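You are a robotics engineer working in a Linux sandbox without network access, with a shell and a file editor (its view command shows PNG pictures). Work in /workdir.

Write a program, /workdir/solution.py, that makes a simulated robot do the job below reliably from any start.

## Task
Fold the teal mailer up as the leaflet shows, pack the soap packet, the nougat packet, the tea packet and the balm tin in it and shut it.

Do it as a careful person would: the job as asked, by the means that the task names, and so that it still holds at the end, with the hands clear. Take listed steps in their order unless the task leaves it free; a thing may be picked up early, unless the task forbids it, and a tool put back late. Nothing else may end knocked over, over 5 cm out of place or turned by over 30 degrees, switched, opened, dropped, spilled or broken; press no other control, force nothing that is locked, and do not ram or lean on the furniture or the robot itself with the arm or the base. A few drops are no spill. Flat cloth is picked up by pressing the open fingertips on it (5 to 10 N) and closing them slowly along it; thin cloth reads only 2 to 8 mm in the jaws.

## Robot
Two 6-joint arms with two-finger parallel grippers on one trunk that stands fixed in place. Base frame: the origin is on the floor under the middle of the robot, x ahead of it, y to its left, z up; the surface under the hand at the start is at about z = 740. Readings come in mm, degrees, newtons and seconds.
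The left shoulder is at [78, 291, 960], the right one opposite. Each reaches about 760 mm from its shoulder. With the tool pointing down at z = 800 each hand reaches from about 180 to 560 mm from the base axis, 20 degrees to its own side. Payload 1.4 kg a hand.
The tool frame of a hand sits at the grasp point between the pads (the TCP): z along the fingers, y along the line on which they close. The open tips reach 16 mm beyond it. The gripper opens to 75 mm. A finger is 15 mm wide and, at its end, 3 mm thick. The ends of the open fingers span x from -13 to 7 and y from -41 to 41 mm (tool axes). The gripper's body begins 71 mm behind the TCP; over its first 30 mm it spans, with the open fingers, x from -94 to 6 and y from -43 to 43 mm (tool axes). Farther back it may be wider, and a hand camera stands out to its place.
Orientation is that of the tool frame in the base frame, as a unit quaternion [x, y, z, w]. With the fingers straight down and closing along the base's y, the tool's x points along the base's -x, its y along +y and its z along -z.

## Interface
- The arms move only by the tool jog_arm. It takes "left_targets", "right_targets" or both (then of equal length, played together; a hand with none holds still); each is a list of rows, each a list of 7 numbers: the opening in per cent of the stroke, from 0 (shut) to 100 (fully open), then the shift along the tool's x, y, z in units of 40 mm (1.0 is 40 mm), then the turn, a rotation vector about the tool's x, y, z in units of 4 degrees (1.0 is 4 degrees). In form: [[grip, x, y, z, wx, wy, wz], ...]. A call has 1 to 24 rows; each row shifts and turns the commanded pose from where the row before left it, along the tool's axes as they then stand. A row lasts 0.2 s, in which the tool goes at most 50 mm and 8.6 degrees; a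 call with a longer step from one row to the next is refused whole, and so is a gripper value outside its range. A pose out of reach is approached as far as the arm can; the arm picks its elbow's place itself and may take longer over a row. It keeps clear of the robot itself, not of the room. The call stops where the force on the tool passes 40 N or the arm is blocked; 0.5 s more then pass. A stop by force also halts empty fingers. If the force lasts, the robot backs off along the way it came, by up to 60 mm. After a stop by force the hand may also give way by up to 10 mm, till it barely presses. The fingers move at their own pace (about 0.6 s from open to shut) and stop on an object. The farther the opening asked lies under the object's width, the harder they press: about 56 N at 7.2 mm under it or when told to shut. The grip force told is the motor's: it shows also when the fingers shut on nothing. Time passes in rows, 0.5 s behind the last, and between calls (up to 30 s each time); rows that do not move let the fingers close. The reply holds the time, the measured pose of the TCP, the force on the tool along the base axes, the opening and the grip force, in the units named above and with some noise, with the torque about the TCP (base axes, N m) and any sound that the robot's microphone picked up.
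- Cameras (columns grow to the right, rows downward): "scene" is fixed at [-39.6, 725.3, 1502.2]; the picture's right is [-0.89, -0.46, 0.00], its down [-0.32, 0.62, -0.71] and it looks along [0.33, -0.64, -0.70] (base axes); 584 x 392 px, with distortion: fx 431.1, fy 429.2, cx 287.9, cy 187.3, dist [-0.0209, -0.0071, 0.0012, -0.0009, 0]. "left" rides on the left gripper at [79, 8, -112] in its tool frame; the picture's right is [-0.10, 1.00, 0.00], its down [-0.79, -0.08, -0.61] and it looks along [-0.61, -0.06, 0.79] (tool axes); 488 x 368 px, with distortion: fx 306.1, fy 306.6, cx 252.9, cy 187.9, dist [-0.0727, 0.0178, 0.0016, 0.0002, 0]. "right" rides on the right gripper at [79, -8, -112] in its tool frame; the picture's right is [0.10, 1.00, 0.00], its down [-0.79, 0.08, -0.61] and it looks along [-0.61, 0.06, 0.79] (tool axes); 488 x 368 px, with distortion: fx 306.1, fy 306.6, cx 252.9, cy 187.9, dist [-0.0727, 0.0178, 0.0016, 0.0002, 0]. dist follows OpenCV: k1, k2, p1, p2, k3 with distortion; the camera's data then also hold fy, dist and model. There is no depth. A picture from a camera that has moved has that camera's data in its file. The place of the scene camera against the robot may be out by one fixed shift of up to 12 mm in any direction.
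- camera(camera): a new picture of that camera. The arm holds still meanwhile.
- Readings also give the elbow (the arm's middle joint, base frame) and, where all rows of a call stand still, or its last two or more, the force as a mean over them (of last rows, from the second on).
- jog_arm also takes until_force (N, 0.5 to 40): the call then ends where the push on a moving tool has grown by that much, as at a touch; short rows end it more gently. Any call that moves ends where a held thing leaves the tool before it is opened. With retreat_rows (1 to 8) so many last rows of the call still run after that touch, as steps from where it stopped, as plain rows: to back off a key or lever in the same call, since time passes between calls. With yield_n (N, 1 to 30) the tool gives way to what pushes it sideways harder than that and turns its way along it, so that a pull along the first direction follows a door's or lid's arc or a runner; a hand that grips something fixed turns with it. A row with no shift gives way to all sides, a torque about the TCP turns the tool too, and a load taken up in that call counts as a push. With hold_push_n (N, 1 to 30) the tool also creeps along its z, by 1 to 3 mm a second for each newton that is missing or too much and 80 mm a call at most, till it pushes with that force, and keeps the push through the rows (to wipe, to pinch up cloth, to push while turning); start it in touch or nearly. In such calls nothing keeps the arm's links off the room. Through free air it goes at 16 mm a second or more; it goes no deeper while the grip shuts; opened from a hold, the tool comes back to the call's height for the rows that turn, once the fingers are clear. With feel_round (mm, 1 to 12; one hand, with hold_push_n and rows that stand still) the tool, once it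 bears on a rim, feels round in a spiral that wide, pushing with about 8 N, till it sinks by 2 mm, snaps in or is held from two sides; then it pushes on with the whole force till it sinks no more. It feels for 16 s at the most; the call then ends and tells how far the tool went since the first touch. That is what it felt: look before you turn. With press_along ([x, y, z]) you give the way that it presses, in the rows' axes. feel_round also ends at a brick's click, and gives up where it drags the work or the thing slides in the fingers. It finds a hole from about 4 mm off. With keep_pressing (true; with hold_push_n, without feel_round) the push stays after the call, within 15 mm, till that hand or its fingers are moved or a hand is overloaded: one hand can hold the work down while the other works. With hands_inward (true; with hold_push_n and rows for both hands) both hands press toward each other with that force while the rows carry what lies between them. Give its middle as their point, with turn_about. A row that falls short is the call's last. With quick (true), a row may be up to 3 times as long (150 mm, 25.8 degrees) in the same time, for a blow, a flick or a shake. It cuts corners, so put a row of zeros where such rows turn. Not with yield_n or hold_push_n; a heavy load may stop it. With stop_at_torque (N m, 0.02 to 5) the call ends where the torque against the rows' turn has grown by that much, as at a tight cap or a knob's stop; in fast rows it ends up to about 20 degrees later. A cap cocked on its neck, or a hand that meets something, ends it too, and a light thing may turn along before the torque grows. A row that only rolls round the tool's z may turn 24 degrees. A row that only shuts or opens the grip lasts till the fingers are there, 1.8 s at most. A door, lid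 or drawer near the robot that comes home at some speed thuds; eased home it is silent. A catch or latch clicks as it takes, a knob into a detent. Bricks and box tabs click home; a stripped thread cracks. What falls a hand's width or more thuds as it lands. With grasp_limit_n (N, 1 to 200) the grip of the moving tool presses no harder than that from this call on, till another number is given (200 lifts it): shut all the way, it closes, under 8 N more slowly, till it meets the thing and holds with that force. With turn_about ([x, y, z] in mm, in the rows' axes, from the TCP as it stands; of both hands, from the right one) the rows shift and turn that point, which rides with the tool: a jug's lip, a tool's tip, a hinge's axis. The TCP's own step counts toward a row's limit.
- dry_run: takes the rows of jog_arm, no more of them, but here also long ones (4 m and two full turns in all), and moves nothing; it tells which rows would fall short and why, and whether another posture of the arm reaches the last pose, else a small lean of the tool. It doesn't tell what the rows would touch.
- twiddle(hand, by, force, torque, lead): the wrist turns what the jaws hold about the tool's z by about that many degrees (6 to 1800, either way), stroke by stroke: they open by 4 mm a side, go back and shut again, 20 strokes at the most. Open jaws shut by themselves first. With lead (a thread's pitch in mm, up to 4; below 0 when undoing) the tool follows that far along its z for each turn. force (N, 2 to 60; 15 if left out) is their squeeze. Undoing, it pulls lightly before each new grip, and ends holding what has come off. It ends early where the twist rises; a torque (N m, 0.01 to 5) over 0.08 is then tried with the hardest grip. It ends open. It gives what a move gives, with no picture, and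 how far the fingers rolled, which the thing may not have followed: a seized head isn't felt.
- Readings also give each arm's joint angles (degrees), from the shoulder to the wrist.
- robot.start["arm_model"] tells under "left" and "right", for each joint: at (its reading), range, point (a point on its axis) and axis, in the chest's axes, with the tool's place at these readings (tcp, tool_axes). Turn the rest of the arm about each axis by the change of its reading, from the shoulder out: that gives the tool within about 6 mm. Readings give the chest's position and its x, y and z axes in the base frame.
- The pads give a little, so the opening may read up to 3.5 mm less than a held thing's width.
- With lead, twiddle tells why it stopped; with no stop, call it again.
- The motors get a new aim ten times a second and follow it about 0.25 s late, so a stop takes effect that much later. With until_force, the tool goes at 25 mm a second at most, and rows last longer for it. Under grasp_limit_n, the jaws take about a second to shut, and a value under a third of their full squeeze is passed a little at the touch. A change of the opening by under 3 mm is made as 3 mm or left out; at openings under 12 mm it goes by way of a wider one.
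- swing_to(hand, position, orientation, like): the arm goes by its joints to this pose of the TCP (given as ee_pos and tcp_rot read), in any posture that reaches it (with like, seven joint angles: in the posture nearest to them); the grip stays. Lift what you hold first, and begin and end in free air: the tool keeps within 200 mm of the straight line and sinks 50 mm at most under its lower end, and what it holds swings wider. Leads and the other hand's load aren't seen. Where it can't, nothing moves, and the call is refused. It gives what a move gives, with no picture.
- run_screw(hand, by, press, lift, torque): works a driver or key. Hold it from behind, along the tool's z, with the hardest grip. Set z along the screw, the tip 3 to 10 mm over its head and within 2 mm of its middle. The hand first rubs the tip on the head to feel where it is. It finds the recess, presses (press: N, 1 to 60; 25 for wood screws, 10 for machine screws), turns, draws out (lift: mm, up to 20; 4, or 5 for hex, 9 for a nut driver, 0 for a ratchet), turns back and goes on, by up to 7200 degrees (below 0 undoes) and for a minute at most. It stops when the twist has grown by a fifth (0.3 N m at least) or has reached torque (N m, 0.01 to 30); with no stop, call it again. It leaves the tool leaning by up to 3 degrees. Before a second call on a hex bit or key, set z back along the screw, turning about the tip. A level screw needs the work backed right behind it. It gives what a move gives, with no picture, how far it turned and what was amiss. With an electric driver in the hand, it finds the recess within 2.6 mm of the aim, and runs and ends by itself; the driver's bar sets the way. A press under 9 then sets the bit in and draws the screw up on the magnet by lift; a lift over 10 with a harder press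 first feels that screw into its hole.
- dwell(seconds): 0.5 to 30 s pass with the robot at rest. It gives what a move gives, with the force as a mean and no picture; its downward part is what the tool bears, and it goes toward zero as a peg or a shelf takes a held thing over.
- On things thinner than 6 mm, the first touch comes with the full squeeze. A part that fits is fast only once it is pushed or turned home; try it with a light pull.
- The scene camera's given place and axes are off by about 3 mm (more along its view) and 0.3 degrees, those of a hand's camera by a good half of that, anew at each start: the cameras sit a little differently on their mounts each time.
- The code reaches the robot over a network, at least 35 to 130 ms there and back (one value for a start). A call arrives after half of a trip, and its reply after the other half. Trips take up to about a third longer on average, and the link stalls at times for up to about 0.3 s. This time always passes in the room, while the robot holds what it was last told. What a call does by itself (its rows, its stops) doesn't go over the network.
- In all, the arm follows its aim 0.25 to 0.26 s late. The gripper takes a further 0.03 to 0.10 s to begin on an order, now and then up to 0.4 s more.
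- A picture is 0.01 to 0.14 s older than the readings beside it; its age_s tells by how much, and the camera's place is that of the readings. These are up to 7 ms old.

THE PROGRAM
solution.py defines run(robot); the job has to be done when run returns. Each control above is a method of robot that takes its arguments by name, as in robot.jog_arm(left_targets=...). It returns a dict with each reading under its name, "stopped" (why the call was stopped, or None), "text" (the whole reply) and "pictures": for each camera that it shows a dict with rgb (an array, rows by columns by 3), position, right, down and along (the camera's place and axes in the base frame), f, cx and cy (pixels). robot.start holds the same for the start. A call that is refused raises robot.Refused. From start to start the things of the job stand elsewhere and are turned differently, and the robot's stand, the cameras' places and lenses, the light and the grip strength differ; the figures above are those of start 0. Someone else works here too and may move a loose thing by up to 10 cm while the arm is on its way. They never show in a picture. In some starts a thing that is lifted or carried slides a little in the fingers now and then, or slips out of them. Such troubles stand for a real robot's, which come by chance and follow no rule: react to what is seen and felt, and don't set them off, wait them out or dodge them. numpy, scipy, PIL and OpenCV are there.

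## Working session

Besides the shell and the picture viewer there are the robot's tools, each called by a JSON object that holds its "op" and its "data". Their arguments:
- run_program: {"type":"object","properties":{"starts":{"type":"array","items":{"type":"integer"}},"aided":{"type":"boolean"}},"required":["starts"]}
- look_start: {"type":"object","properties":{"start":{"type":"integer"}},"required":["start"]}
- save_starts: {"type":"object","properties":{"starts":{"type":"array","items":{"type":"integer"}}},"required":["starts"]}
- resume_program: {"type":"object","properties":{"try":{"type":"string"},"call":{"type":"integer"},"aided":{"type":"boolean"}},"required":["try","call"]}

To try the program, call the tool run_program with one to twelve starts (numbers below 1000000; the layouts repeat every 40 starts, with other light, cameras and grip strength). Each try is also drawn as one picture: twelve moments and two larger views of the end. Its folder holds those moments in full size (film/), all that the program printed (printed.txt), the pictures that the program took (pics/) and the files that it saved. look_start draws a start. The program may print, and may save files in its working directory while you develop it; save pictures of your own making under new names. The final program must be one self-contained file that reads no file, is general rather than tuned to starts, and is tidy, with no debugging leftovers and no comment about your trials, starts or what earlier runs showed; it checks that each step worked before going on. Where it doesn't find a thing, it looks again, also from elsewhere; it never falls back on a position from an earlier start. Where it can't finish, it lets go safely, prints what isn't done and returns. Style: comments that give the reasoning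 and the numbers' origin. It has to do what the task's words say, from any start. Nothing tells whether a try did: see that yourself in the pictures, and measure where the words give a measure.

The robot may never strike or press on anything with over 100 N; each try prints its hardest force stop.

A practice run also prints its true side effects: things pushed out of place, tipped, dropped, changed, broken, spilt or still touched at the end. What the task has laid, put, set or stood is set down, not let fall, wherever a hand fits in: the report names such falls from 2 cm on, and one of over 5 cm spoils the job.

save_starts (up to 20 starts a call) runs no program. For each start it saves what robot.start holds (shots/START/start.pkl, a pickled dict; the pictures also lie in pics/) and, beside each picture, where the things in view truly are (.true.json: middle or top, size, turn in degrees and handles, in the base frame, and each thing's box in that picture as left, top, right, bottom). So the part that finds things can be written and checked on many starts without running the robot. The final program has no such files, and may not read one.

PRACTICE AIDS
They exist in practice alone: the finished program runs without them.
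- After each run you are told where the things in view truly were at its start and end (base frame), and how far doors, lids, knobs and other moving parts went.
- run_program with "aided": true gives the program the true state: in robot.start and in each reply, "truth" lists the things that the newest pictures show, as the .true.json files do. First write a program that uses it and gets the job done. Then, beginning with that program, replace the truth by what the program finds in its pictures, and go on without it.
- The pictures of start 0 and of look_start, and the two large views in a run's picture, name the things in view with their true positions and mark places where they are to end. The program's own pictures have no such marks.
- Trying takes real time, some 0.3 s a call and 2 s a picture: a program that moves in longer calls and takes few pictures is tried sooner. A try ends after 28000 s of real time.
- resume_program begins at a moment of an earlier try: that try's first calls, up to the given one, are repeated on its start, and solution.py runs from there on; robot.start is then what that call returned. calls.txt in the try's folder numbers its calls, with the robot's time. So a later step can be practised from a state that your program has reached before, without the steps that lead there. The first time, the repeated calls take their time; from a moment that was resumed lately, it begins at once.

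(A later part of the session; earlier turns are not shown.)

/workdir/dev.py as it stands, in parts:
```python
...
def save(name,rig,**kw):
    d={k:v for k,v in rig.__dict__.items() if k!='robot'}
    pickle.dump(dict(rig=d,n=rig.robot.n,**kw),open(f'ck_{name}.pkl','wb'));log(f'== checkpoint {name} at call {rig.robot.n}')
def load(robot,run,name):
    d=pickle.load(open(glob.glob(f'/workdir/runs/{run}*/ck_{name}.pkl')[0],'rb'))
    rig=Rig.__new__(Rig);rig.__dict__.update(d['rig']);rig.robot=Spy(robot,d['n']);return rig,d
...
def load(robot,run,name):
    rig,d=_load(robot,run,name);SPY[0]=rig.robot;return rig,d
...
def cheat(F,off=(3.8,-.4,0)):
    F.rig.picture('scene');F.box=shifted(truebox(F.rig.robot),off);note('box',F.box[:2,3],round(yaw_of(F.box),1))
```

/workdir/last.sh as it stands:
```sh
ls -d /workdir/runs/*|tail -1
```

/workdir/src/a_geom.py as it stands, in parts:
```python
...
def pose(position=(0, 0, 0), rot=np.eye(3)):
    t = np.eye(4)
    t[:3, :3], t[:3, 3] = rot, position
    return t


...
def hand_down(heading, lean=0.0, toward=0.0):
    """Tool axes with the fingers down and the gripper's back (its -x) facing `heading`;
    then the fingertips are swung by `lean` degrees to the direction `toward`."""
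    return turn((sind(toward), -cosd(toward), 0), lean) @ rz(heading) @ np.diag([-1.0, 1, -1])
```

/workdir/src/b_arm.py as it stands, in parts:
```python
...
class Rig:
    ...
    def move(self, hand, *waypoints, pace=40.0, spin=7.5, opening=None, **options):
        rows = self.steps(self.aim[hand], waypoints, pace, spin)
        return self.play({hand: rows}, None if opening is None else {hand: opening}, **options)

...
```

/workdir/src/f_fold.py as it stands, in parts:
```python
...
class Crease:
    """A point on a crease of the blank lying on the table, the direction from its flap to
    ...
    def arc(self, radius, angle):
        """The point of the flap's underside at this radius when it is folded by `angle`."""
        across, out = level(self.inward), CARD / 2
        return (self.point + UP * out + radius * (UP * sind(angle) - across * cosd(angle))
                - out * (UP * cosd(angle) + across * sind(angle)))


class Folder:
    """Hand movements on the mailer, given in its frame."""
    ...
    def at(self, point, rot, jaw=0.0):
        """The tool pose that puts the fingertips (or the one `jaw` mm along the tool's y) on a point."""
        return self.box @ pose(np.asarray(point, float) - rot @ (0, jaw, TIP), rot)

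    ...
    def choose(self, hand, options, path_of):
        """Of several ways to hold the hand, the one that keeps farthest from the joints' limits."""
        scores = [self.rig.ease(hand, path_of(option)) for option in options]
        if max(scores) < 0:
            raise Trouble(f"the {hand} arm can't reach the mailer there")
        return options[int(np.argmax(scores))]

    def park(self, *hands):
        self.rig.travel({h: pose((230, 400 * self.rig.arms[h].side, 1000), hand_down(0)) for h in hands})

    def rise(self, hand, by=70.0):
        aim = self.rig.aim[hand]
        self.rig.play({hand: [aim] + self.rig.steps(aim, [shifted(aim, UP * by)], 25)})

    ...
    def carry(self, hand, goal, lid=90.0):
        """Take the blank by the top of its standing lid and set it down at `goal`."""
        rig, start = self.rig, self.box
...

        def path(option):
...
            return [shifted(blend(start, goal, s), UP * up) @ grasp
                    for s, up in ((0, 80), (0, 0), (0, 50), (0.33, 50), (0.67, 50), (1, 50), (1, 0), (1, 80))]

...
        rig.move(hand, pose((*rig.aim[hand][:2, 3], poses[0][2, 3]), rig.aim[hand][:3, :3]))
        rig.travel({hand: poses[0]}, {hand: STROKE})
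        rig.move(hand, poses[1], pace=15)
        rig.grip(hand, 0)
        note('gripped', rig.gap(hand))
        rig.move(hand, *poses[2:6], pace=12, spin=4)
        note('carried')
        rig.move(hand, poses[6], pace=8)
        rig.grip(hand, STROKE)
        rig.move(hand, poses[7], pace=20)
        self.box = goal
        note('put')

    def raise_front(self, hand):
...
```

{"op": "resume_program", "data": {"try": "025_start8", "call": 41, "aided": true}}

```text
start 8: the program ran to its end; ended at 116 s after 21 calls; force stops 0; side effects: none; picture: runs/026_start8/film.png
truly, at the start (base frame, mm): teal mailer middle [376.0, -87.0, 741.0], turned -10.0 degrees; soap packet middle [225.0, 265.0, 751.0], turned -72.0 degrees; teal mailer inside top [376.0, -83.0, 743.0], turned -10.0 degrees; nougat packet middle [215.0, 170.0, 750.0], turned 69.0 degrees; tea packet middle [242.0, -246.0, 751.0], turned 179.0 degrees; balm tin middle [375.0, -298.0, 751.0], turned 119.0 degrees; teal mailer left lid wing middle [299.0, 100.0, 741.0], turned to 0.0 degrees (shut 90.0, open 0.0); teal mailer lid middle [405.0, 80.0, 741.0], turned to -0.0 degrees (shut 90.0, open 0.0); teal mailer left back ear middle [273.0, 17.0, 741.0], turned to 0.0 degrees (shut 90.0, open 0.0); teal mailer tuck flap middle [419.0, 159.0, 741.0], turned to -0.0 degrees (shut 90.0, open 0.0); teal mailer back wall middle [391.0, -2.0, 741.0], turned to -0.0 degrees (shut 90.0, open 0.0); teal mailer left outer wall middle [250.0, -64.0, 741.0], turned to -0.0 degrees (shut 90.0, open 0.0); teal mailer left front ear middle [243.0, -148.0, 741.0], turned to -0.0 degrees (shut 90.0, open 0.0); teal mailer left wall top middle [218.0, -59.0, 741.0], turned to 0.0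 degrees (shut 90.0, open 0.0); teal mailer front wall middle [361.0, -171.0, 741.0], turned to 0.0 degrees (shut 90.0, open 0.0); teal mailer left inner wall middle [187.0, -53.0, 741.0], turned to 0.0 degrees (shut 90.0, open 0.0)
truly, at the end (base frame, mm): teal mailer middle [376.0, -86.0, 741.0], turned -10.0 degrees; soap packet middle [225.0, 265.0, 751.0], turned -72.0 degrees; teal mailer inside top [377.0, -82.0, 743.0], turned -10.0 degrees; nougat packet middle [215.0, 170.0, 750.0], turned 69.0 degrees; tea packet middle [242.0, -246.0, 751.0], turned 179.0 degrees; balm tin middle [375.0, -298.0, 751.0], turned 119.0 degrees; teal mailer lid middle [388.0, -19.0, 854.0], turned to -0.2 degrees (shut 90.0, open 0.0); teal mailer back wall middle [386.0, -28.0, 771.0], turned to 84.0 degrees (shut 90.0, open 0.0); teal mailer tuck flap middle [388.0, -15.0, 934.0], turned to 10.9 degrees (shut 90.0, open 0.0); teal mailer left lid wing middle [281.0, 0.0, 855.0], turned to 0.1 degrees (shut 90.0, open 0.0); teal mailer right lid wing middle [494.0, -38.0, 855.0], turned to 0.0 degrees (shut 90.0, open 0.0); teal mailer left back ear middle [269.0, -4.0, 769.0], turned to -7.5 degrees (shut 90.0, open 0.0); teal mailer right back ear middle [505.0, -45.0, 769.0], turned to -7.5 degrees (shut 90.0, open 0.0); teal mailer left outer wall middle [250.0, -64.0, 742.0], turned to 0.0 degrees (shut 90.0, open 0.0); teal mailer right outer wall middle [502.0, -108.0, 742.0], turned to 0.0 degrees (shut 90.0, open 0.0); teal mailer left wall top middle [219.0, -58.0, 742.0], turned to -0.0 degrees (shut 90.0, open 0.0)
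truly, parts that move: teal mailer left lid wing turns from 90 (shut) to 0 (open) degrees: 0 at the start, 0 to 0.1 on the way, 0.1 at the end; teal mailer lid turns from 90 (shut) to 0 (open) degrees: -0 at the start, -0.9 to 9.6 on the way, -0.2 at the end; teal mailer left back ear turns from 90 (shut) to 0 (open) degrees: 0 at the start, -18.5 to 0 on the way, -7.5 at the end; teal mailer tuck flap turns from 90 (shut) to 0 (open) degrees: -0 at the start, -0 to 25.6 on the way, 10.9 at the end; teal mailer back wall turns from 90 (shut) to 0 (open) degrees: -0 at the start, -0 to 142.9 on the way, 84 at the end; teal mailer left outer wall turns from 90 (shut) to 0 (open) degrees: -0 at the start, -0 to -0 on the way, 0 at the end; teal mailer left front ear turns from 90 (shut) to 0 (open) degrees: -0 at the start, -0 to -0 on the way, 0 at the end; teal mailer left wall top turns from 90 (shut) to 0 (open) degrees: 0 at the start, 0 to 0 on the way, -0 at the end
```

```bash
cd /workdir; cat $(sh last.sh)/log.txt
```

```text
prise (0, 15) caught 62.0 64.425 [ -2.7 215.8  -0.3] | #44 box 376,-85,742 y-10 t0 
  kept 48.8 | #45 box 376,-85,742 y-10 t0 T=26
  off | #47 box 376,-86,742 y-10 t0 T=7
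hold [ -0.  -29.   -1.7] [-1.   1.2 15.4] | #49 box 376,-86,741 y-10 t0 T=7
under [  0.3 271.8  -0.4] | #52 box 376,-86,741 y-10 t0 T=9
settled [ 3.  10.3 33.3] [0.4 3.4 8.9] | #56 box 376,-86,741 y-10 t0 B=143 T=11 lbe=-17 rbe=-17
back off | #58 box 376,-86,741 y-10 t0 B=84 T=11
box [379.9 -86.5] -10.0 | #62 box 376,-86,741 y-10 t0 B=84 T=11 lbe=-8 rbe=-8
== checkpoint back at call 62
solution.py", line 7, in run
    F.carry(LEFT,pose([430,0,740],rz(-90)),87);F.park(LEFT);cheat(F);save('turned',rig,B=F.box)
    ~~~~~~~^^^^^^^^^^^^^^^^^^^^^^^^^^^^^^^^^^^
  File "/workdir/src/f_fold.py", line 157, in carry
    poses = path(self.choose(hand, (0, 180), path))
                 ~~~~~~~~~~~^^^^^^^^^^^^^^^^^^^^^^
  File "/workdir/src/f_fold.py", line 46, in choose
    raise Trouble(f"the {hand} arm can't reach the mailer there")
dev.Trouble: the left arm can't reach the mailer there

wall 85
```

```bash
cd /workdir; python - <<'E'
s=open('src/f_fold.py').read()
s=s.replace('''        top = Crease(0, 56.4, -90, 219).arc(160, lid)

        def path(heading):
            grasp = inv(start) @ self.at(top, hand_down(heading))
''','''        top = Crease(0, 56.4, -90, 219).arc(175, lid)

        def path(option):
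            heading, pitch = option
            grasp = inv(start) @ self.at(top, hand_down(heading, pitch, heading))
''').replace("poses = path(self.choose(hand, (0, 180), path))\n        rig.move(hand, pose(","poses = path(self.choose(hand, [(h, p) for h in (0, 180) for p in (15, 30, 45)], path))\n        rig.move(hand, pose(")
open('src/f_fold.py','w').write(s)
E
cat > solution.py <<'E'
import sys; sys.path.insert(0,'/workdir')
from dev import *
@guarded
def run(robot):
    rig,d=load(robot,'026','back');spy=rig.robot;F=Folder(rig);F.box=d['B']
    F.carry(LEFT,pose([430,0,740],rz(-90)),85);F.park(LEFT);cheat(F);save('turned',rig,B=F.box)
    F.raise_front(LEFT);F.rise(RIGHT,120);F.rise(LEFT);F.park(*HANDS);cheat(F);save('front',rig,B=F.box)
E
```

```text
(no output)
```

{"op": "resume_program", "data": {"try": "026_start8", "call": 62, "aided": true}}

```text
start 8: the program ran to its end; ended at 162 s after 19 calls; force stops 0; side effects: welcome mailer is still touched; welcome mailer right dust is still touched; picture: runs/027_start8/film.png
truly, at the start (base frame, mm): teal mailer middle [376.0, -87.0, 741.0], turned -10.0 degrees; soap packet middle [225.0, 265.0, 751.0], turned -72.0 degrees; teal mailer inside top [376.0, -83.0, 743.0], turned -10.0 degrees; nougat packet middle [215.0, 170.0, 750.0], turned 69.0 degrees; tea packet middle [242.0, -246.0, 751.0], turned 179.0 degrees; balm tin middle [375.0, -298.0, 751.0], turned 119.0 degrees; teal mailer left lid wing middle [299.0, 100.0, 741.0], turned to 0.0 degrees (shut 90.0, open 0.0); teal mailer lid middle [405.0, 80.0, 741.0], turned to -0.0 degrees (shut 90.0, open 0.0); teal mailer left back ear middle [273.0, 17.0, 741.0], turned to 0.0 degrees (shut 90.0, open 0.0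); teal mailer tuck flap middle [419.0, 159.0, 741.0], turned to -0.0 degrees (shut 90.0, open 0.0); teal mailer back wall middle [391.0, -2.0, 741.0], turned to -0.0 degrees (shut 90.0, open 0.0); teal mailer left outer wall middle [250.0, -64.0, 741.0], turned to -0.0 degrees (shut 90.0, open 0.0); teal mailer left front ear middle [243.0, -148.0, 741.0], turned to -0.0 degrees (shut 90.0, open 0.0); teal mailer left wall top middle [218.0, -59.0, 741.0], turned to 0.0 degrees (shut 90.0, open 0.0); teal mailer front wall middle [361.0, -171.0, 741.0], turned to 0.0 degrees (shut 90.0, open 0.0); teal mailer left inner wall middle [187.0, -53.0, 741.0], turned to 0.0 degrees (shut 90.0, open 0.0)
truly, at the end (base frame, mm): teal mailer middle [403.0, 19.0, 741.0], turned -89.0 degrees; soap packet middle [225.0, 265.0, 751.0], turned -72.0 degrees; teal mailer inside top [407.0, 19.0, 743.0], turned -89.0 degrees; nougat packet middle [215.0, 170.0, 750.0], turned 69.0 degrees; teal mailer right outer wall middle [406.0, -108.0, 742.0], turned to 0.6 degrees (shut 90.0, open 0.0); teal mailer right back ear middle [485.0, -99.0, 758.0], turned to -4.1 degrees (shut 90.0, open 0.0); teal mailer right wall top middle [407.0, -140.0, 742.0], turned to 0.1 degrees (shut 90.0, open 0.0); teal mailer back wall middle [482.0, 21.0, 760.0], turned to 40.1 degrees (shut 90.0, open 0.0); teal mailer front wall middle [318.0, 17.0, 746.0], turned to 8.1 degrees (shut 90.0, open 0.0); teal mailer left front ear middle [317.0, 137.0, 745.0], turned to 0.1 degrees (shut 90.0, open 0.0); teal mailer right inner wall middle [408.0, -172.0, 743.0], turned to 0.0 degrees (shut 90.0, open 0.0); teal mailer right front ear middle [322.0, -102.0, 746.0], turned to 1.1 degrees (shut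 90.0, open 0.0); teal mailer left outer wall middle [400.0, 147.0, 742.0], turned to 0.1 degrees (shut 90.0, open 0.0); teal mailer right lid wing middle [550.0, -86.0, 813.0], turned to -3.6 degrees (shut 90.0, open 0.0); teal mailer lid middle [546.0, 23.0, 814.0], turned to -0.7 degrees (shut 90.0, open 0.0); teal mailer left wall top middle [400.0, 179.0, 742.0], turned to -0.0 degrees (shut 90.0, open 0.0)
truly, parts that move: teal mailer left lid wing turns from 90 (shut) to 0 (open) degrees: 0 at the start, 0 to 0.1 on the way, 0.1 at the end; teal mailer lid turns from 90 (shut) to 0 (open) degrees: -0 at the start, -0.9 to 9.6 on the way, -0.7 at the end; teal mailer left back ear turns from 90 (shut) to 0 (open) degrees: 0 at the start, -18.5 to 0 on the way, -7.5 at the end; teal mailer tuck flap turns from 90 (shut) to 0 (open) degrees: -0 at the start, -0 to 25.6 on the way, 9.9 at the end; teal mailer back wall turns from 90 (shut) to 0 (open) degrees: -0 at the start, -0 to 142.9 on the way, 40.1 at the end; teal mailer left outer wall turns from 90 (shut) to 0 (open) degrees: -0 at the start, -0 to 0.1 on the way, 0.1 at the end; teal mailer left front ear turns from 90 (shut) to 0 (open) degrees: -0 at the start, -0 to 0.1 on the way, 0.1 at the end; teal mailer left wall top turns from 90 (shut) to 0 (open) degrees: 0 at the start, 0 to 0 on the way, -0 at the end
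```

```bash
cd /workdir; cat $(sh last.sh)/log.txt
```

```text
gripped 2.0 | #66 box 375,-89,742 y-10 t0 B=83 T=7 lbe=-8 rbe=-8
carried | #68 box 421,4,779 y-90 t11 B=72 T=8 lbe=-8 rbe=-8
put | #71 box 420,0,741 y-90 t0 B=81 T=10 lbe=-8 rbe=-8
box [423.8  -0.4] -90.0 | #73 box 420,0,741 y-90 t0 rbe=-8
== checkpoint turned at call 73
prise (0, 15) caught 64.7 67.44 [-68.1 -53.6   0.8] | #76 box 418,0,742 y-90 t0 B=81 rbe=-8
  kept 57.3 | #77 box 418,0,741 y-90 t0 F=25 B=81 rbe=-8
  off | #79 box 418,0,741 y-90 t0 F=8 B=80 T=10
hold [49.8 15.3 -1.3] [ 0.7  0.  15.6] | #81 box 403,19,741 y-89 t0 F=8 B=40 rbe=-4 rw=-4
  File "/workdir/src/f_fold.py", line 181, in raise_front
    self.sweep(hand, marks, 90, 15, 4)
    ~~~~~~~~~~^^^^^^^^^^^^^^^^^^^^^^^^
  File "/workdir/src/f_fold.py", line 134, in sweep
    poses = path(self.choose(hand, (inward + 90, inward - 90), path))
                 ~~~~~~~~~~~^^^^^^^^^^^^^^^^^^^^^^^^^^^^^^^^^^^^^^^^
  File "/workdir/src/f_fold.py", line 46, in choose
    raise Trouble(f"the {hand} arm can't reach the mailer there")
dev.Trouble: the left arm can't reach the mailer there

wall 51
```

```bash
cd /workdir; ls; wc -l src/*.py dev.py; cat src/a_geom.py src/b_arm.py
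```

```text
__pycache__
cal0.pkl
cal0.py
cal1.py
cam.py
coll.npy
collset.pkl
dev.py
dry.pkl
exp.py
fit0.py
fitbody.py
fitcoll.py
fitcoll2.py
geo0.py
kin.py
last.sh
lib.py
mont.py
pics
rect.py
runs
shots
solution.py
src
start0
stiff.py
tr.py
truepose.npy
v
   98 src/a_geom.py
  243 src/b_arm.py
   45 src/c_view.py
  117 src/d_blank.py
  181 src/f_fold.py
   92 dev.py
  776 total
import numpy as np
import cv2
from scipy.optimize import least_squares
from scipy.spatial.transform import Rotation

LEFT, RIGHT = "left", "right"
HANDS = (LEFT, RIGHT)


class Trouble(Exception):
    """A step could not be done, or did not hold."""


# ---------------------------------------------------------------- geometry

def unit(v):
    v = np.asarray(v, float)
    return v / np.linalg.norm(v)


def turn(axis, degrees):
    """Rotation matrix about a unit axis."""
    x, y, z = axis
    k = np.array([[0, -z, y], [z, 0, -x], [-y, x, 0.0]])
    a = np.radians(degrees)
    return np.eye(3) + np.sin(a) * k + (1 - np.cos(a)) * k @ k


def rx(degrees):
    return turn((1, 0, 0), degrees)


def ry(degrees):
    return turn((0, 1, 0), degrees)


def rz(degrees):
    return turn((0, 0, 1), degrees)


def from_rotvec(degrees):
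    angle = np.linalg.norm(degrees)
    return turn(np.asarray(degrees) / angle, angle) if angle > 1e-9 else np.eye(3)


def rotvec(rot):
    return np.degrees(cv2.Rodrigues(np.ascontiguousarray(rot))[0].ravel())


def pose(position=(0, 0, 0), rot=np.eye(3)):
    t = np.eye(4)
    t[:3, :3], t[:3, 3] = rot, position
    return t


def inv(t):
    return pose(-t[:3, :3].T @ t[:3, 3], t[:3, :3].T)


def apply(t, points):
    return np.asarray(points, float) @ t[:3, :3].T + t[:3, 3]


def shifted(t, by):
    return pose(t[:3, 3] + by, t[:3, :3])


def wrap(degrees):
    return (degrees + 180) % 360 - 180


def yaw_of(t):
    return np.degrees(np.arctan2(t[1, 0], t[0, 0]))


def cosd(a):
    return np.cos(np.radians(a))


def sind(a):
    return np.sin(np.radians(a))


def blend(a, b, share):
    """The pose that share of the way from a to b."""
    spin = rotvec(a[:3, :3].T @ b[:3, :3])
    return pose(a[:3, 3] + share * (b[:3, 3] - a[:3, 3]), a[:3, :3] @ from_rotvec(spin * share))


def apart(a, b):
    """Distance (mm) and angle (degrees) between two poses."""
    return np.linalg.norm(a[:3, 3] - b[:3, 3]), np.linalg.norm(rotvec(a[:3, :3].T @ b[:3, :3]))


def hand_down(heading, lean=0.0, toward=0.0):
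    """Tool axes with the fingers down and the gripper's back (its -x) facing `heading`;
    then the fingertips are swung by `lean` degrees to the direction `toward`."""
    return turn((sind(toward), -cosd(toward), 0), lean) @ rz(heading) @ np.diag([-1.0, 1, -1])
# -------------------------------------------------------------------- arms

JOINTS = [0, 1, 3, 4, 5, 6]     # the third of the seven listed joints is a fixed dummy
TIP = 16.0                      # the fingertips reach this far beyond the TCP
STROKE = 75.0
# Degrees by which each joint yields per N m of gravity load without its motor
# noticing, and rough link masses (kg) for that load; both fitted to camera measurements.
SAG = np.array([0.0, 0.06, 0.12, 0.7, 0.5, 0.0])
MASSES = (1.2, 1.0, 0.45, 0.4, 0.9)
# The motors hold their aim like springs (N m per radian, from force against lag).
STIFFNESS = np.array([80.0, 80.0, 80.0, 11.0, 10.0, 10.0])
# Corners of the gripper's body and the hand camera (tool frame). They must keep out of the
# plate that carries the arms, which with the robot's own margin reaches to x = 188.
HULL = np.array([(x, y, z) for x in (-94, 6) for y in (-43, 43) for z in (-71, -101)] + [(95, 0, -112)], float)
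PLATE_FRONT, PLATE_BOTTOM, PLATE_TOP = 188.0, 790.0, 905.0


class Arm:
    """Kinematics of one arm, with the joint offsets that separate its readings from the truth."""

    def __init__(self, start, hand):
        model = start["arm_model"][hand]
        chest = np.array(start["chest position"], float)
        self.hand = hand
        self.side = 1 if hand == LEFT else -1
        self.rest = np.array(model["at"], float)[JOINTS]
        self.low, self.high = np.array(model["range"], float)[JOINTS].T
        self.points = np.array(model["point"], float)[JOINTS] + chest
        self.axes = np.array([unit(a) for a in np.array(model["axis"])[JOINTS]])
        tool = Rotation.from_matrix(np.array(model["tool_axes"]).T).as_matrix()
        self.tool = pose(np.array(model["tcp"]) + chest, tool)
        self.offsets = np.zeros(6)
        self.mount = np.eye(4)      # error of the camera's seat on the hand

    def chain(self, q):
        """Tool pose, and a point and the axis of each joint, at joint angles q."""
        rot, shift = np.eye(3), np.zeros(3)
        points, axes = np.empty((6, 3)), np.empty((6, 3))
        for i in range(6):
            points[i], axes[i] = rot @ self.points[i] + shift, rot @ self.axes[i]
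            rot = rot @ turn(self.axes[i], q[i] - self.rest[i])
            shift = points[i] - rot @ self.points[i]
        return pose(shift, rot) @ self.tool, points, axes

    def forward(self, q):
        return self.chain(q)[0]

    def solve(self, target, q):
        """Joint angles nearest to q for a tool pose, and the miss in mm (1 degree counts 3.5 mm)."""
        q = np.array(q, float)
        for _ in range(40):
            tool, points, axes = self.chain(q)
            spin = np.radians(rotvec(target[:3, :3] @ tool[:3, :3].T))
            miss = np.r_[target[:3, 3] - tool[:3, 3], 200 * spin]
            if np.linalg.norm(miss) < 0.05:
                break
            jac = np.vstack([np.cross(axes, tool[:3, 3] - points).T, 200 * axes.T])
            step = np.degrees(np.linalg.solve(jac.T @ jac + 25 * np.eye(6), jac.T @ miss))
            q = np.clip(q + step * min(1, 20 / np.abs(step).max()), self.low, self.high)
        return q, np.linalg.norm(miss)

    def sag(self, q):
        tool, points, axes = self.chain(q)
        centres = [(points[1] + points[2]) / 2, (points[2] + points[3]) / 2, points[3], points[4],
                   apply(tool, (-40, 0, -110))]
        torque = np.zeros(6)
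        for centre, mass, carried_by in zip(centres, MASSES, (2, 3, 3, 4, 6)):
            moment = np.cross(centre - points[:carried_by], (0, 0, -9.81e-3 * mass))
            torque[:carried_by] += (moment * axes[:carried_by]).sum(1)
        return SAG * torque

    def error(self, q):
        """The rigid motion that takes the pose read at q to the true one."""
        return self.forward(q + self.offsets + self.sag(q)) @ inv(self.forward(q))

    def give(self, q, push):
        """Degrees by which the joints lag their aim while the tool exerts `push`: a force in the
        base frame, at the fingertips or at the place along the jaws' line that a fourth number gives."""
        tool, points, axes = self.chain(q)
        at = apply(tool, (0, push[3] if len(push) > 3 else 0, TIP))
        torque = np.cross(axes, at - points) @ push[:3] / 1000
        return np.degrees(torque / STIFFNESS)

    def command_for(self, target, q, push=None):
        """The pose to ask for so that the tool truly comes to `target` and pushes there with the
        force `push`; the joint angles asked; the miss."""
        bias = self.offsets + self.sag(q)
        true_q, miss = self.solve(target, q + bias)
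        q = true_q - self.offsets - self.sag(true_q - bias)
        if push is not None:
            q = q + self.give(q, push)
        return self.forward(q), q, miss

    def posture(self, target):
        """Joint angles for a true pose, whatever the arm's present ones; None if out of reach."""
        bearing = np.degrees(np.arctan2(target[1, 3] - self.points[0, 1], target[0, 3] - self.points[0, 0]))
        for roll in (0, -80, 80):
            _, q, miss = self.command_for(target, np.array([-bearing, 40, 85, 45, 90, roll]))
            if miss < 0.5:
                return q
        return None

    def margin(self, q):
        """Degrees left to the nearest joint limit. The elbow is straight at 14, not at its limit."""
        return min((q - self.low).min(), (self.high - q).min(), q[2] - 24)


class Rig:
    """The robot's controls in terms of true tool poses."""

    def __init__(self, robot):
        self.robot = robot
        self.reading = robot.start
        self.arms = {h: Arm(robot.start, h) for h in HANDS}
        self.command = {h: self.read_pose(h) for h in HANDS}
        self.opening = {h: self.reading[h + "_opening"] for h in HANDS}
        self.aim = {h: self.where(h) for h in HANDS}

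    def read_pose(self, hand):
        rot = Rotation.from_quat(self.reading[hand + "_tcp_rot"]).as_matrix()
        return pose(self.reading[hand + "_ee_pos"], rot)

    def joints(self, hand):
        return np.array(self.reading[hand + "_joint angles"], float)[JOINTS]

    def where(self, hand):
        return self.arms[hand].error(self.joints(hand)) @ self.read_pose(hand)

    def force(self, hand):
        return np.array(self.reading[hand + "_force"], float)

    def gap(self, hand):
        return self.reading[hand + "_opening"]

    @staticmethod
    def steps(first, waypoints, pace=40.0, spin=7.5):
        """One pose a row along straight legs; a row may take 50 mm and 8.6 degrees at the most."""
        rows = []
        for point in waypoints:
            distance, angle = apart(first, point)
            count = max(1, int(np.ceil(max(distance / pace, angle / spin) - 1e-6)))
            rows += [blend(first, point, (i + 1) / count) for i in range(count)]
            first = point
        return rows

    def trace(self, hand, rows, q=None, pushes=None):
        """Commands and joint angles for true poses, or None where the arm can't follow them."""
        arm = self.arms[hand]
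        q = self.joints(hand) if q is None else q
        commands, angles = [], []
        for i, row in enumerate(rows):
            command, q, miss = arm.command_for(row, q, None if pushes is None else pushes[min(i, len(pushes) - 1)])
            x, _, z = apply(command, HULL).T
            if miss > 0.5 or arm.margin(q) < 0.5 or ((x < PLATE_FRONT) & (z > PLATE_BOTTOM) & (z < PLATE_TOP)).any():
                return None
            commands.append(command)
            angles.append(q)
        return commands, angles

    def play(self, paths, openings=None, pushes=None, **options):
        """Run true poses, one a row, for one hand or both. False if the call was stopped."""
        count = max(len(p) for p in paths.values())
        plan = {}
        for hand, path in paths.items():
            path = list(path) + [path[-1]] * (count - len(path))
            traced = self.trace(hand, path, pushes=(pushes or {}).get(hand))
            if traced is None:
                raise Trouble(f"the {hand} arm can't reach where it has to go")
            gaps = list(np.atleast_1d((openings or {}).get(hand, self.opening[hand])))
            plan[hand] = path, [self.command[hand]] + traced[0], gaps + [gaps[-1]] * (count - len(gaps))
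        rows = {hand: [] for hand in plan}
        for i in range(count):
            # A change of push moves the command too, which can make a row longer than allowed.
            parts = max(len(self.steps(c[i], [c[i + 1]], 49, 8.4)) for _, c, _ in plan.values())
            for hand, (_, commands, gaps) in plan.items():
                marks = [blend(commands[i], commands[i + 1], k / parts) for k in range(parts + 1)]
                for a, b in zip(marks, marks[1:]):
                    step = inv(a) @ b
                    rows[hand].append([float(np.clip(100 * gaps[i] / STROKE, 0, 100)),
                                       *(step[:3, 3] / 40).tolist(), *(rotvec(step[:3, :3]) / 4).tolist()])
        for hand, (path, commands, gaps) in plan.items():
            self.command[hand], self.aim[hand], self.opening[hand] = commands[-1], path[-1], gaps[-1]
        for first in range(0, len(rows[hand]), 24):
            self.reading = self.robot.jog_arm(**{h + "_targets": r[first:first + 24] for h, r in rows.items()},
                                              **options)
            if self.reading["stopped"] or "out of reach" in self.reading["text"]:
                for hand in plan:
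                    self.command[hand], self.aim[hand] = self.read_pose(hand), self.where(hand)
                return False
        return True

    def move(self, hand, *waypoints, pace=40.0, spin=7.5, opening=None, **options):
        rows = self.steps(self.aim[hand], waypoints, pace, spin)
        return self.play({hand: rows}, None if opening is None else {hand: opening}, **options)

    def ease(self, hand, waypoints, pushes=None):
        """The least joint margin along these poses; -1 if the arm can't take them all."""
        q = self.arms[hand].posture(waypoints[0])
        traced = None if q is None else self.trace(hand, waypoints, q, pushes)
        return -1 if traced is None else min(self.arms[hand].margin(q) for q in traced[1])

    def route(self, hand, goal):
        """Rows to a pose in free air. The position goes straight, but the turn follows the joints,
        since the shortest turn may lie beyond the wrist's range."""
        arm, start = self.arms[hand], self.aim[hand]
        first, last = self.joints(hand), arm.posture(goal)
        if last is None:
            raise Trouble(f"the {hand} arm can't reach where it has to go")
        count = int(max(np.abs(last - first).max() / 6.5, apart(start, goal)[0] / 36, apart(start, goal)[1] / 6.5)) + 1
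        shares = np.arange(1, count + 1) / count
        swung = [arm.error(q) @ arm.forward(q) for q in first + shares[:, None] * (last - first)]
        straight = [pose(blend(start, goal, s)[:3, 3], t[:3, :3]) for s, t in zip(shares, swung)]
        if self.trace(hand, straight) is not None:
            return straight
        return [shifted(t, (0, 0, max(0, s[2, 3] - t[2, 3]))) for s, t in zip(straight, swung)]

    def travel(self, goals, openings=None):
        if not self.play({h: self.route(h, goal) for h, goal in goals.items()}, openings):
            raise Trouble("an arm was stopped on its way")

    def settle(self, hand, target, rounds=2, most=25.0):
        """Make up for the lag that friction and load leave between the aim and the hand."""
        for _ in range(rounds):
            lag = apply(target, (0, 0, TIP)) - apply(self.where(hand), (0, 0, TIP))
            lead = self.aim[hand][:3, 3] + lag - target[:3, 3]
            if np.linalg.norm(lag) < 1.2 or np.linalg.norm(lead) > most:
                break
            self.play({hand: [shifted(self.aim[hand], lag)] * 2})

    def move_both(self, waypoints, pace=40.0, spin=7.5, openings=None):
        return self.play({h: self.steps(self.aim[h], w, pace, spin) for h, w in waypoints.items()}, openings)

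    def grip(self, hand, opening, **options):
        return self.play({hand: [self.aim[hand]]}, {hand: opening}, **options)

    def picture(self, camera):
        data = self.robot.camera(camera=camera)["pictures"][camera]
        view = View(data, camera)
        if camera in HANDS:
            view.q, view.tool = self.joints(camera), self.read_pose(camera)
            view.seat = inv(view.tool) @ view.place
            view.place = self.where(camera) @ view.seat @ self.arms[camera].mount
        return view
```

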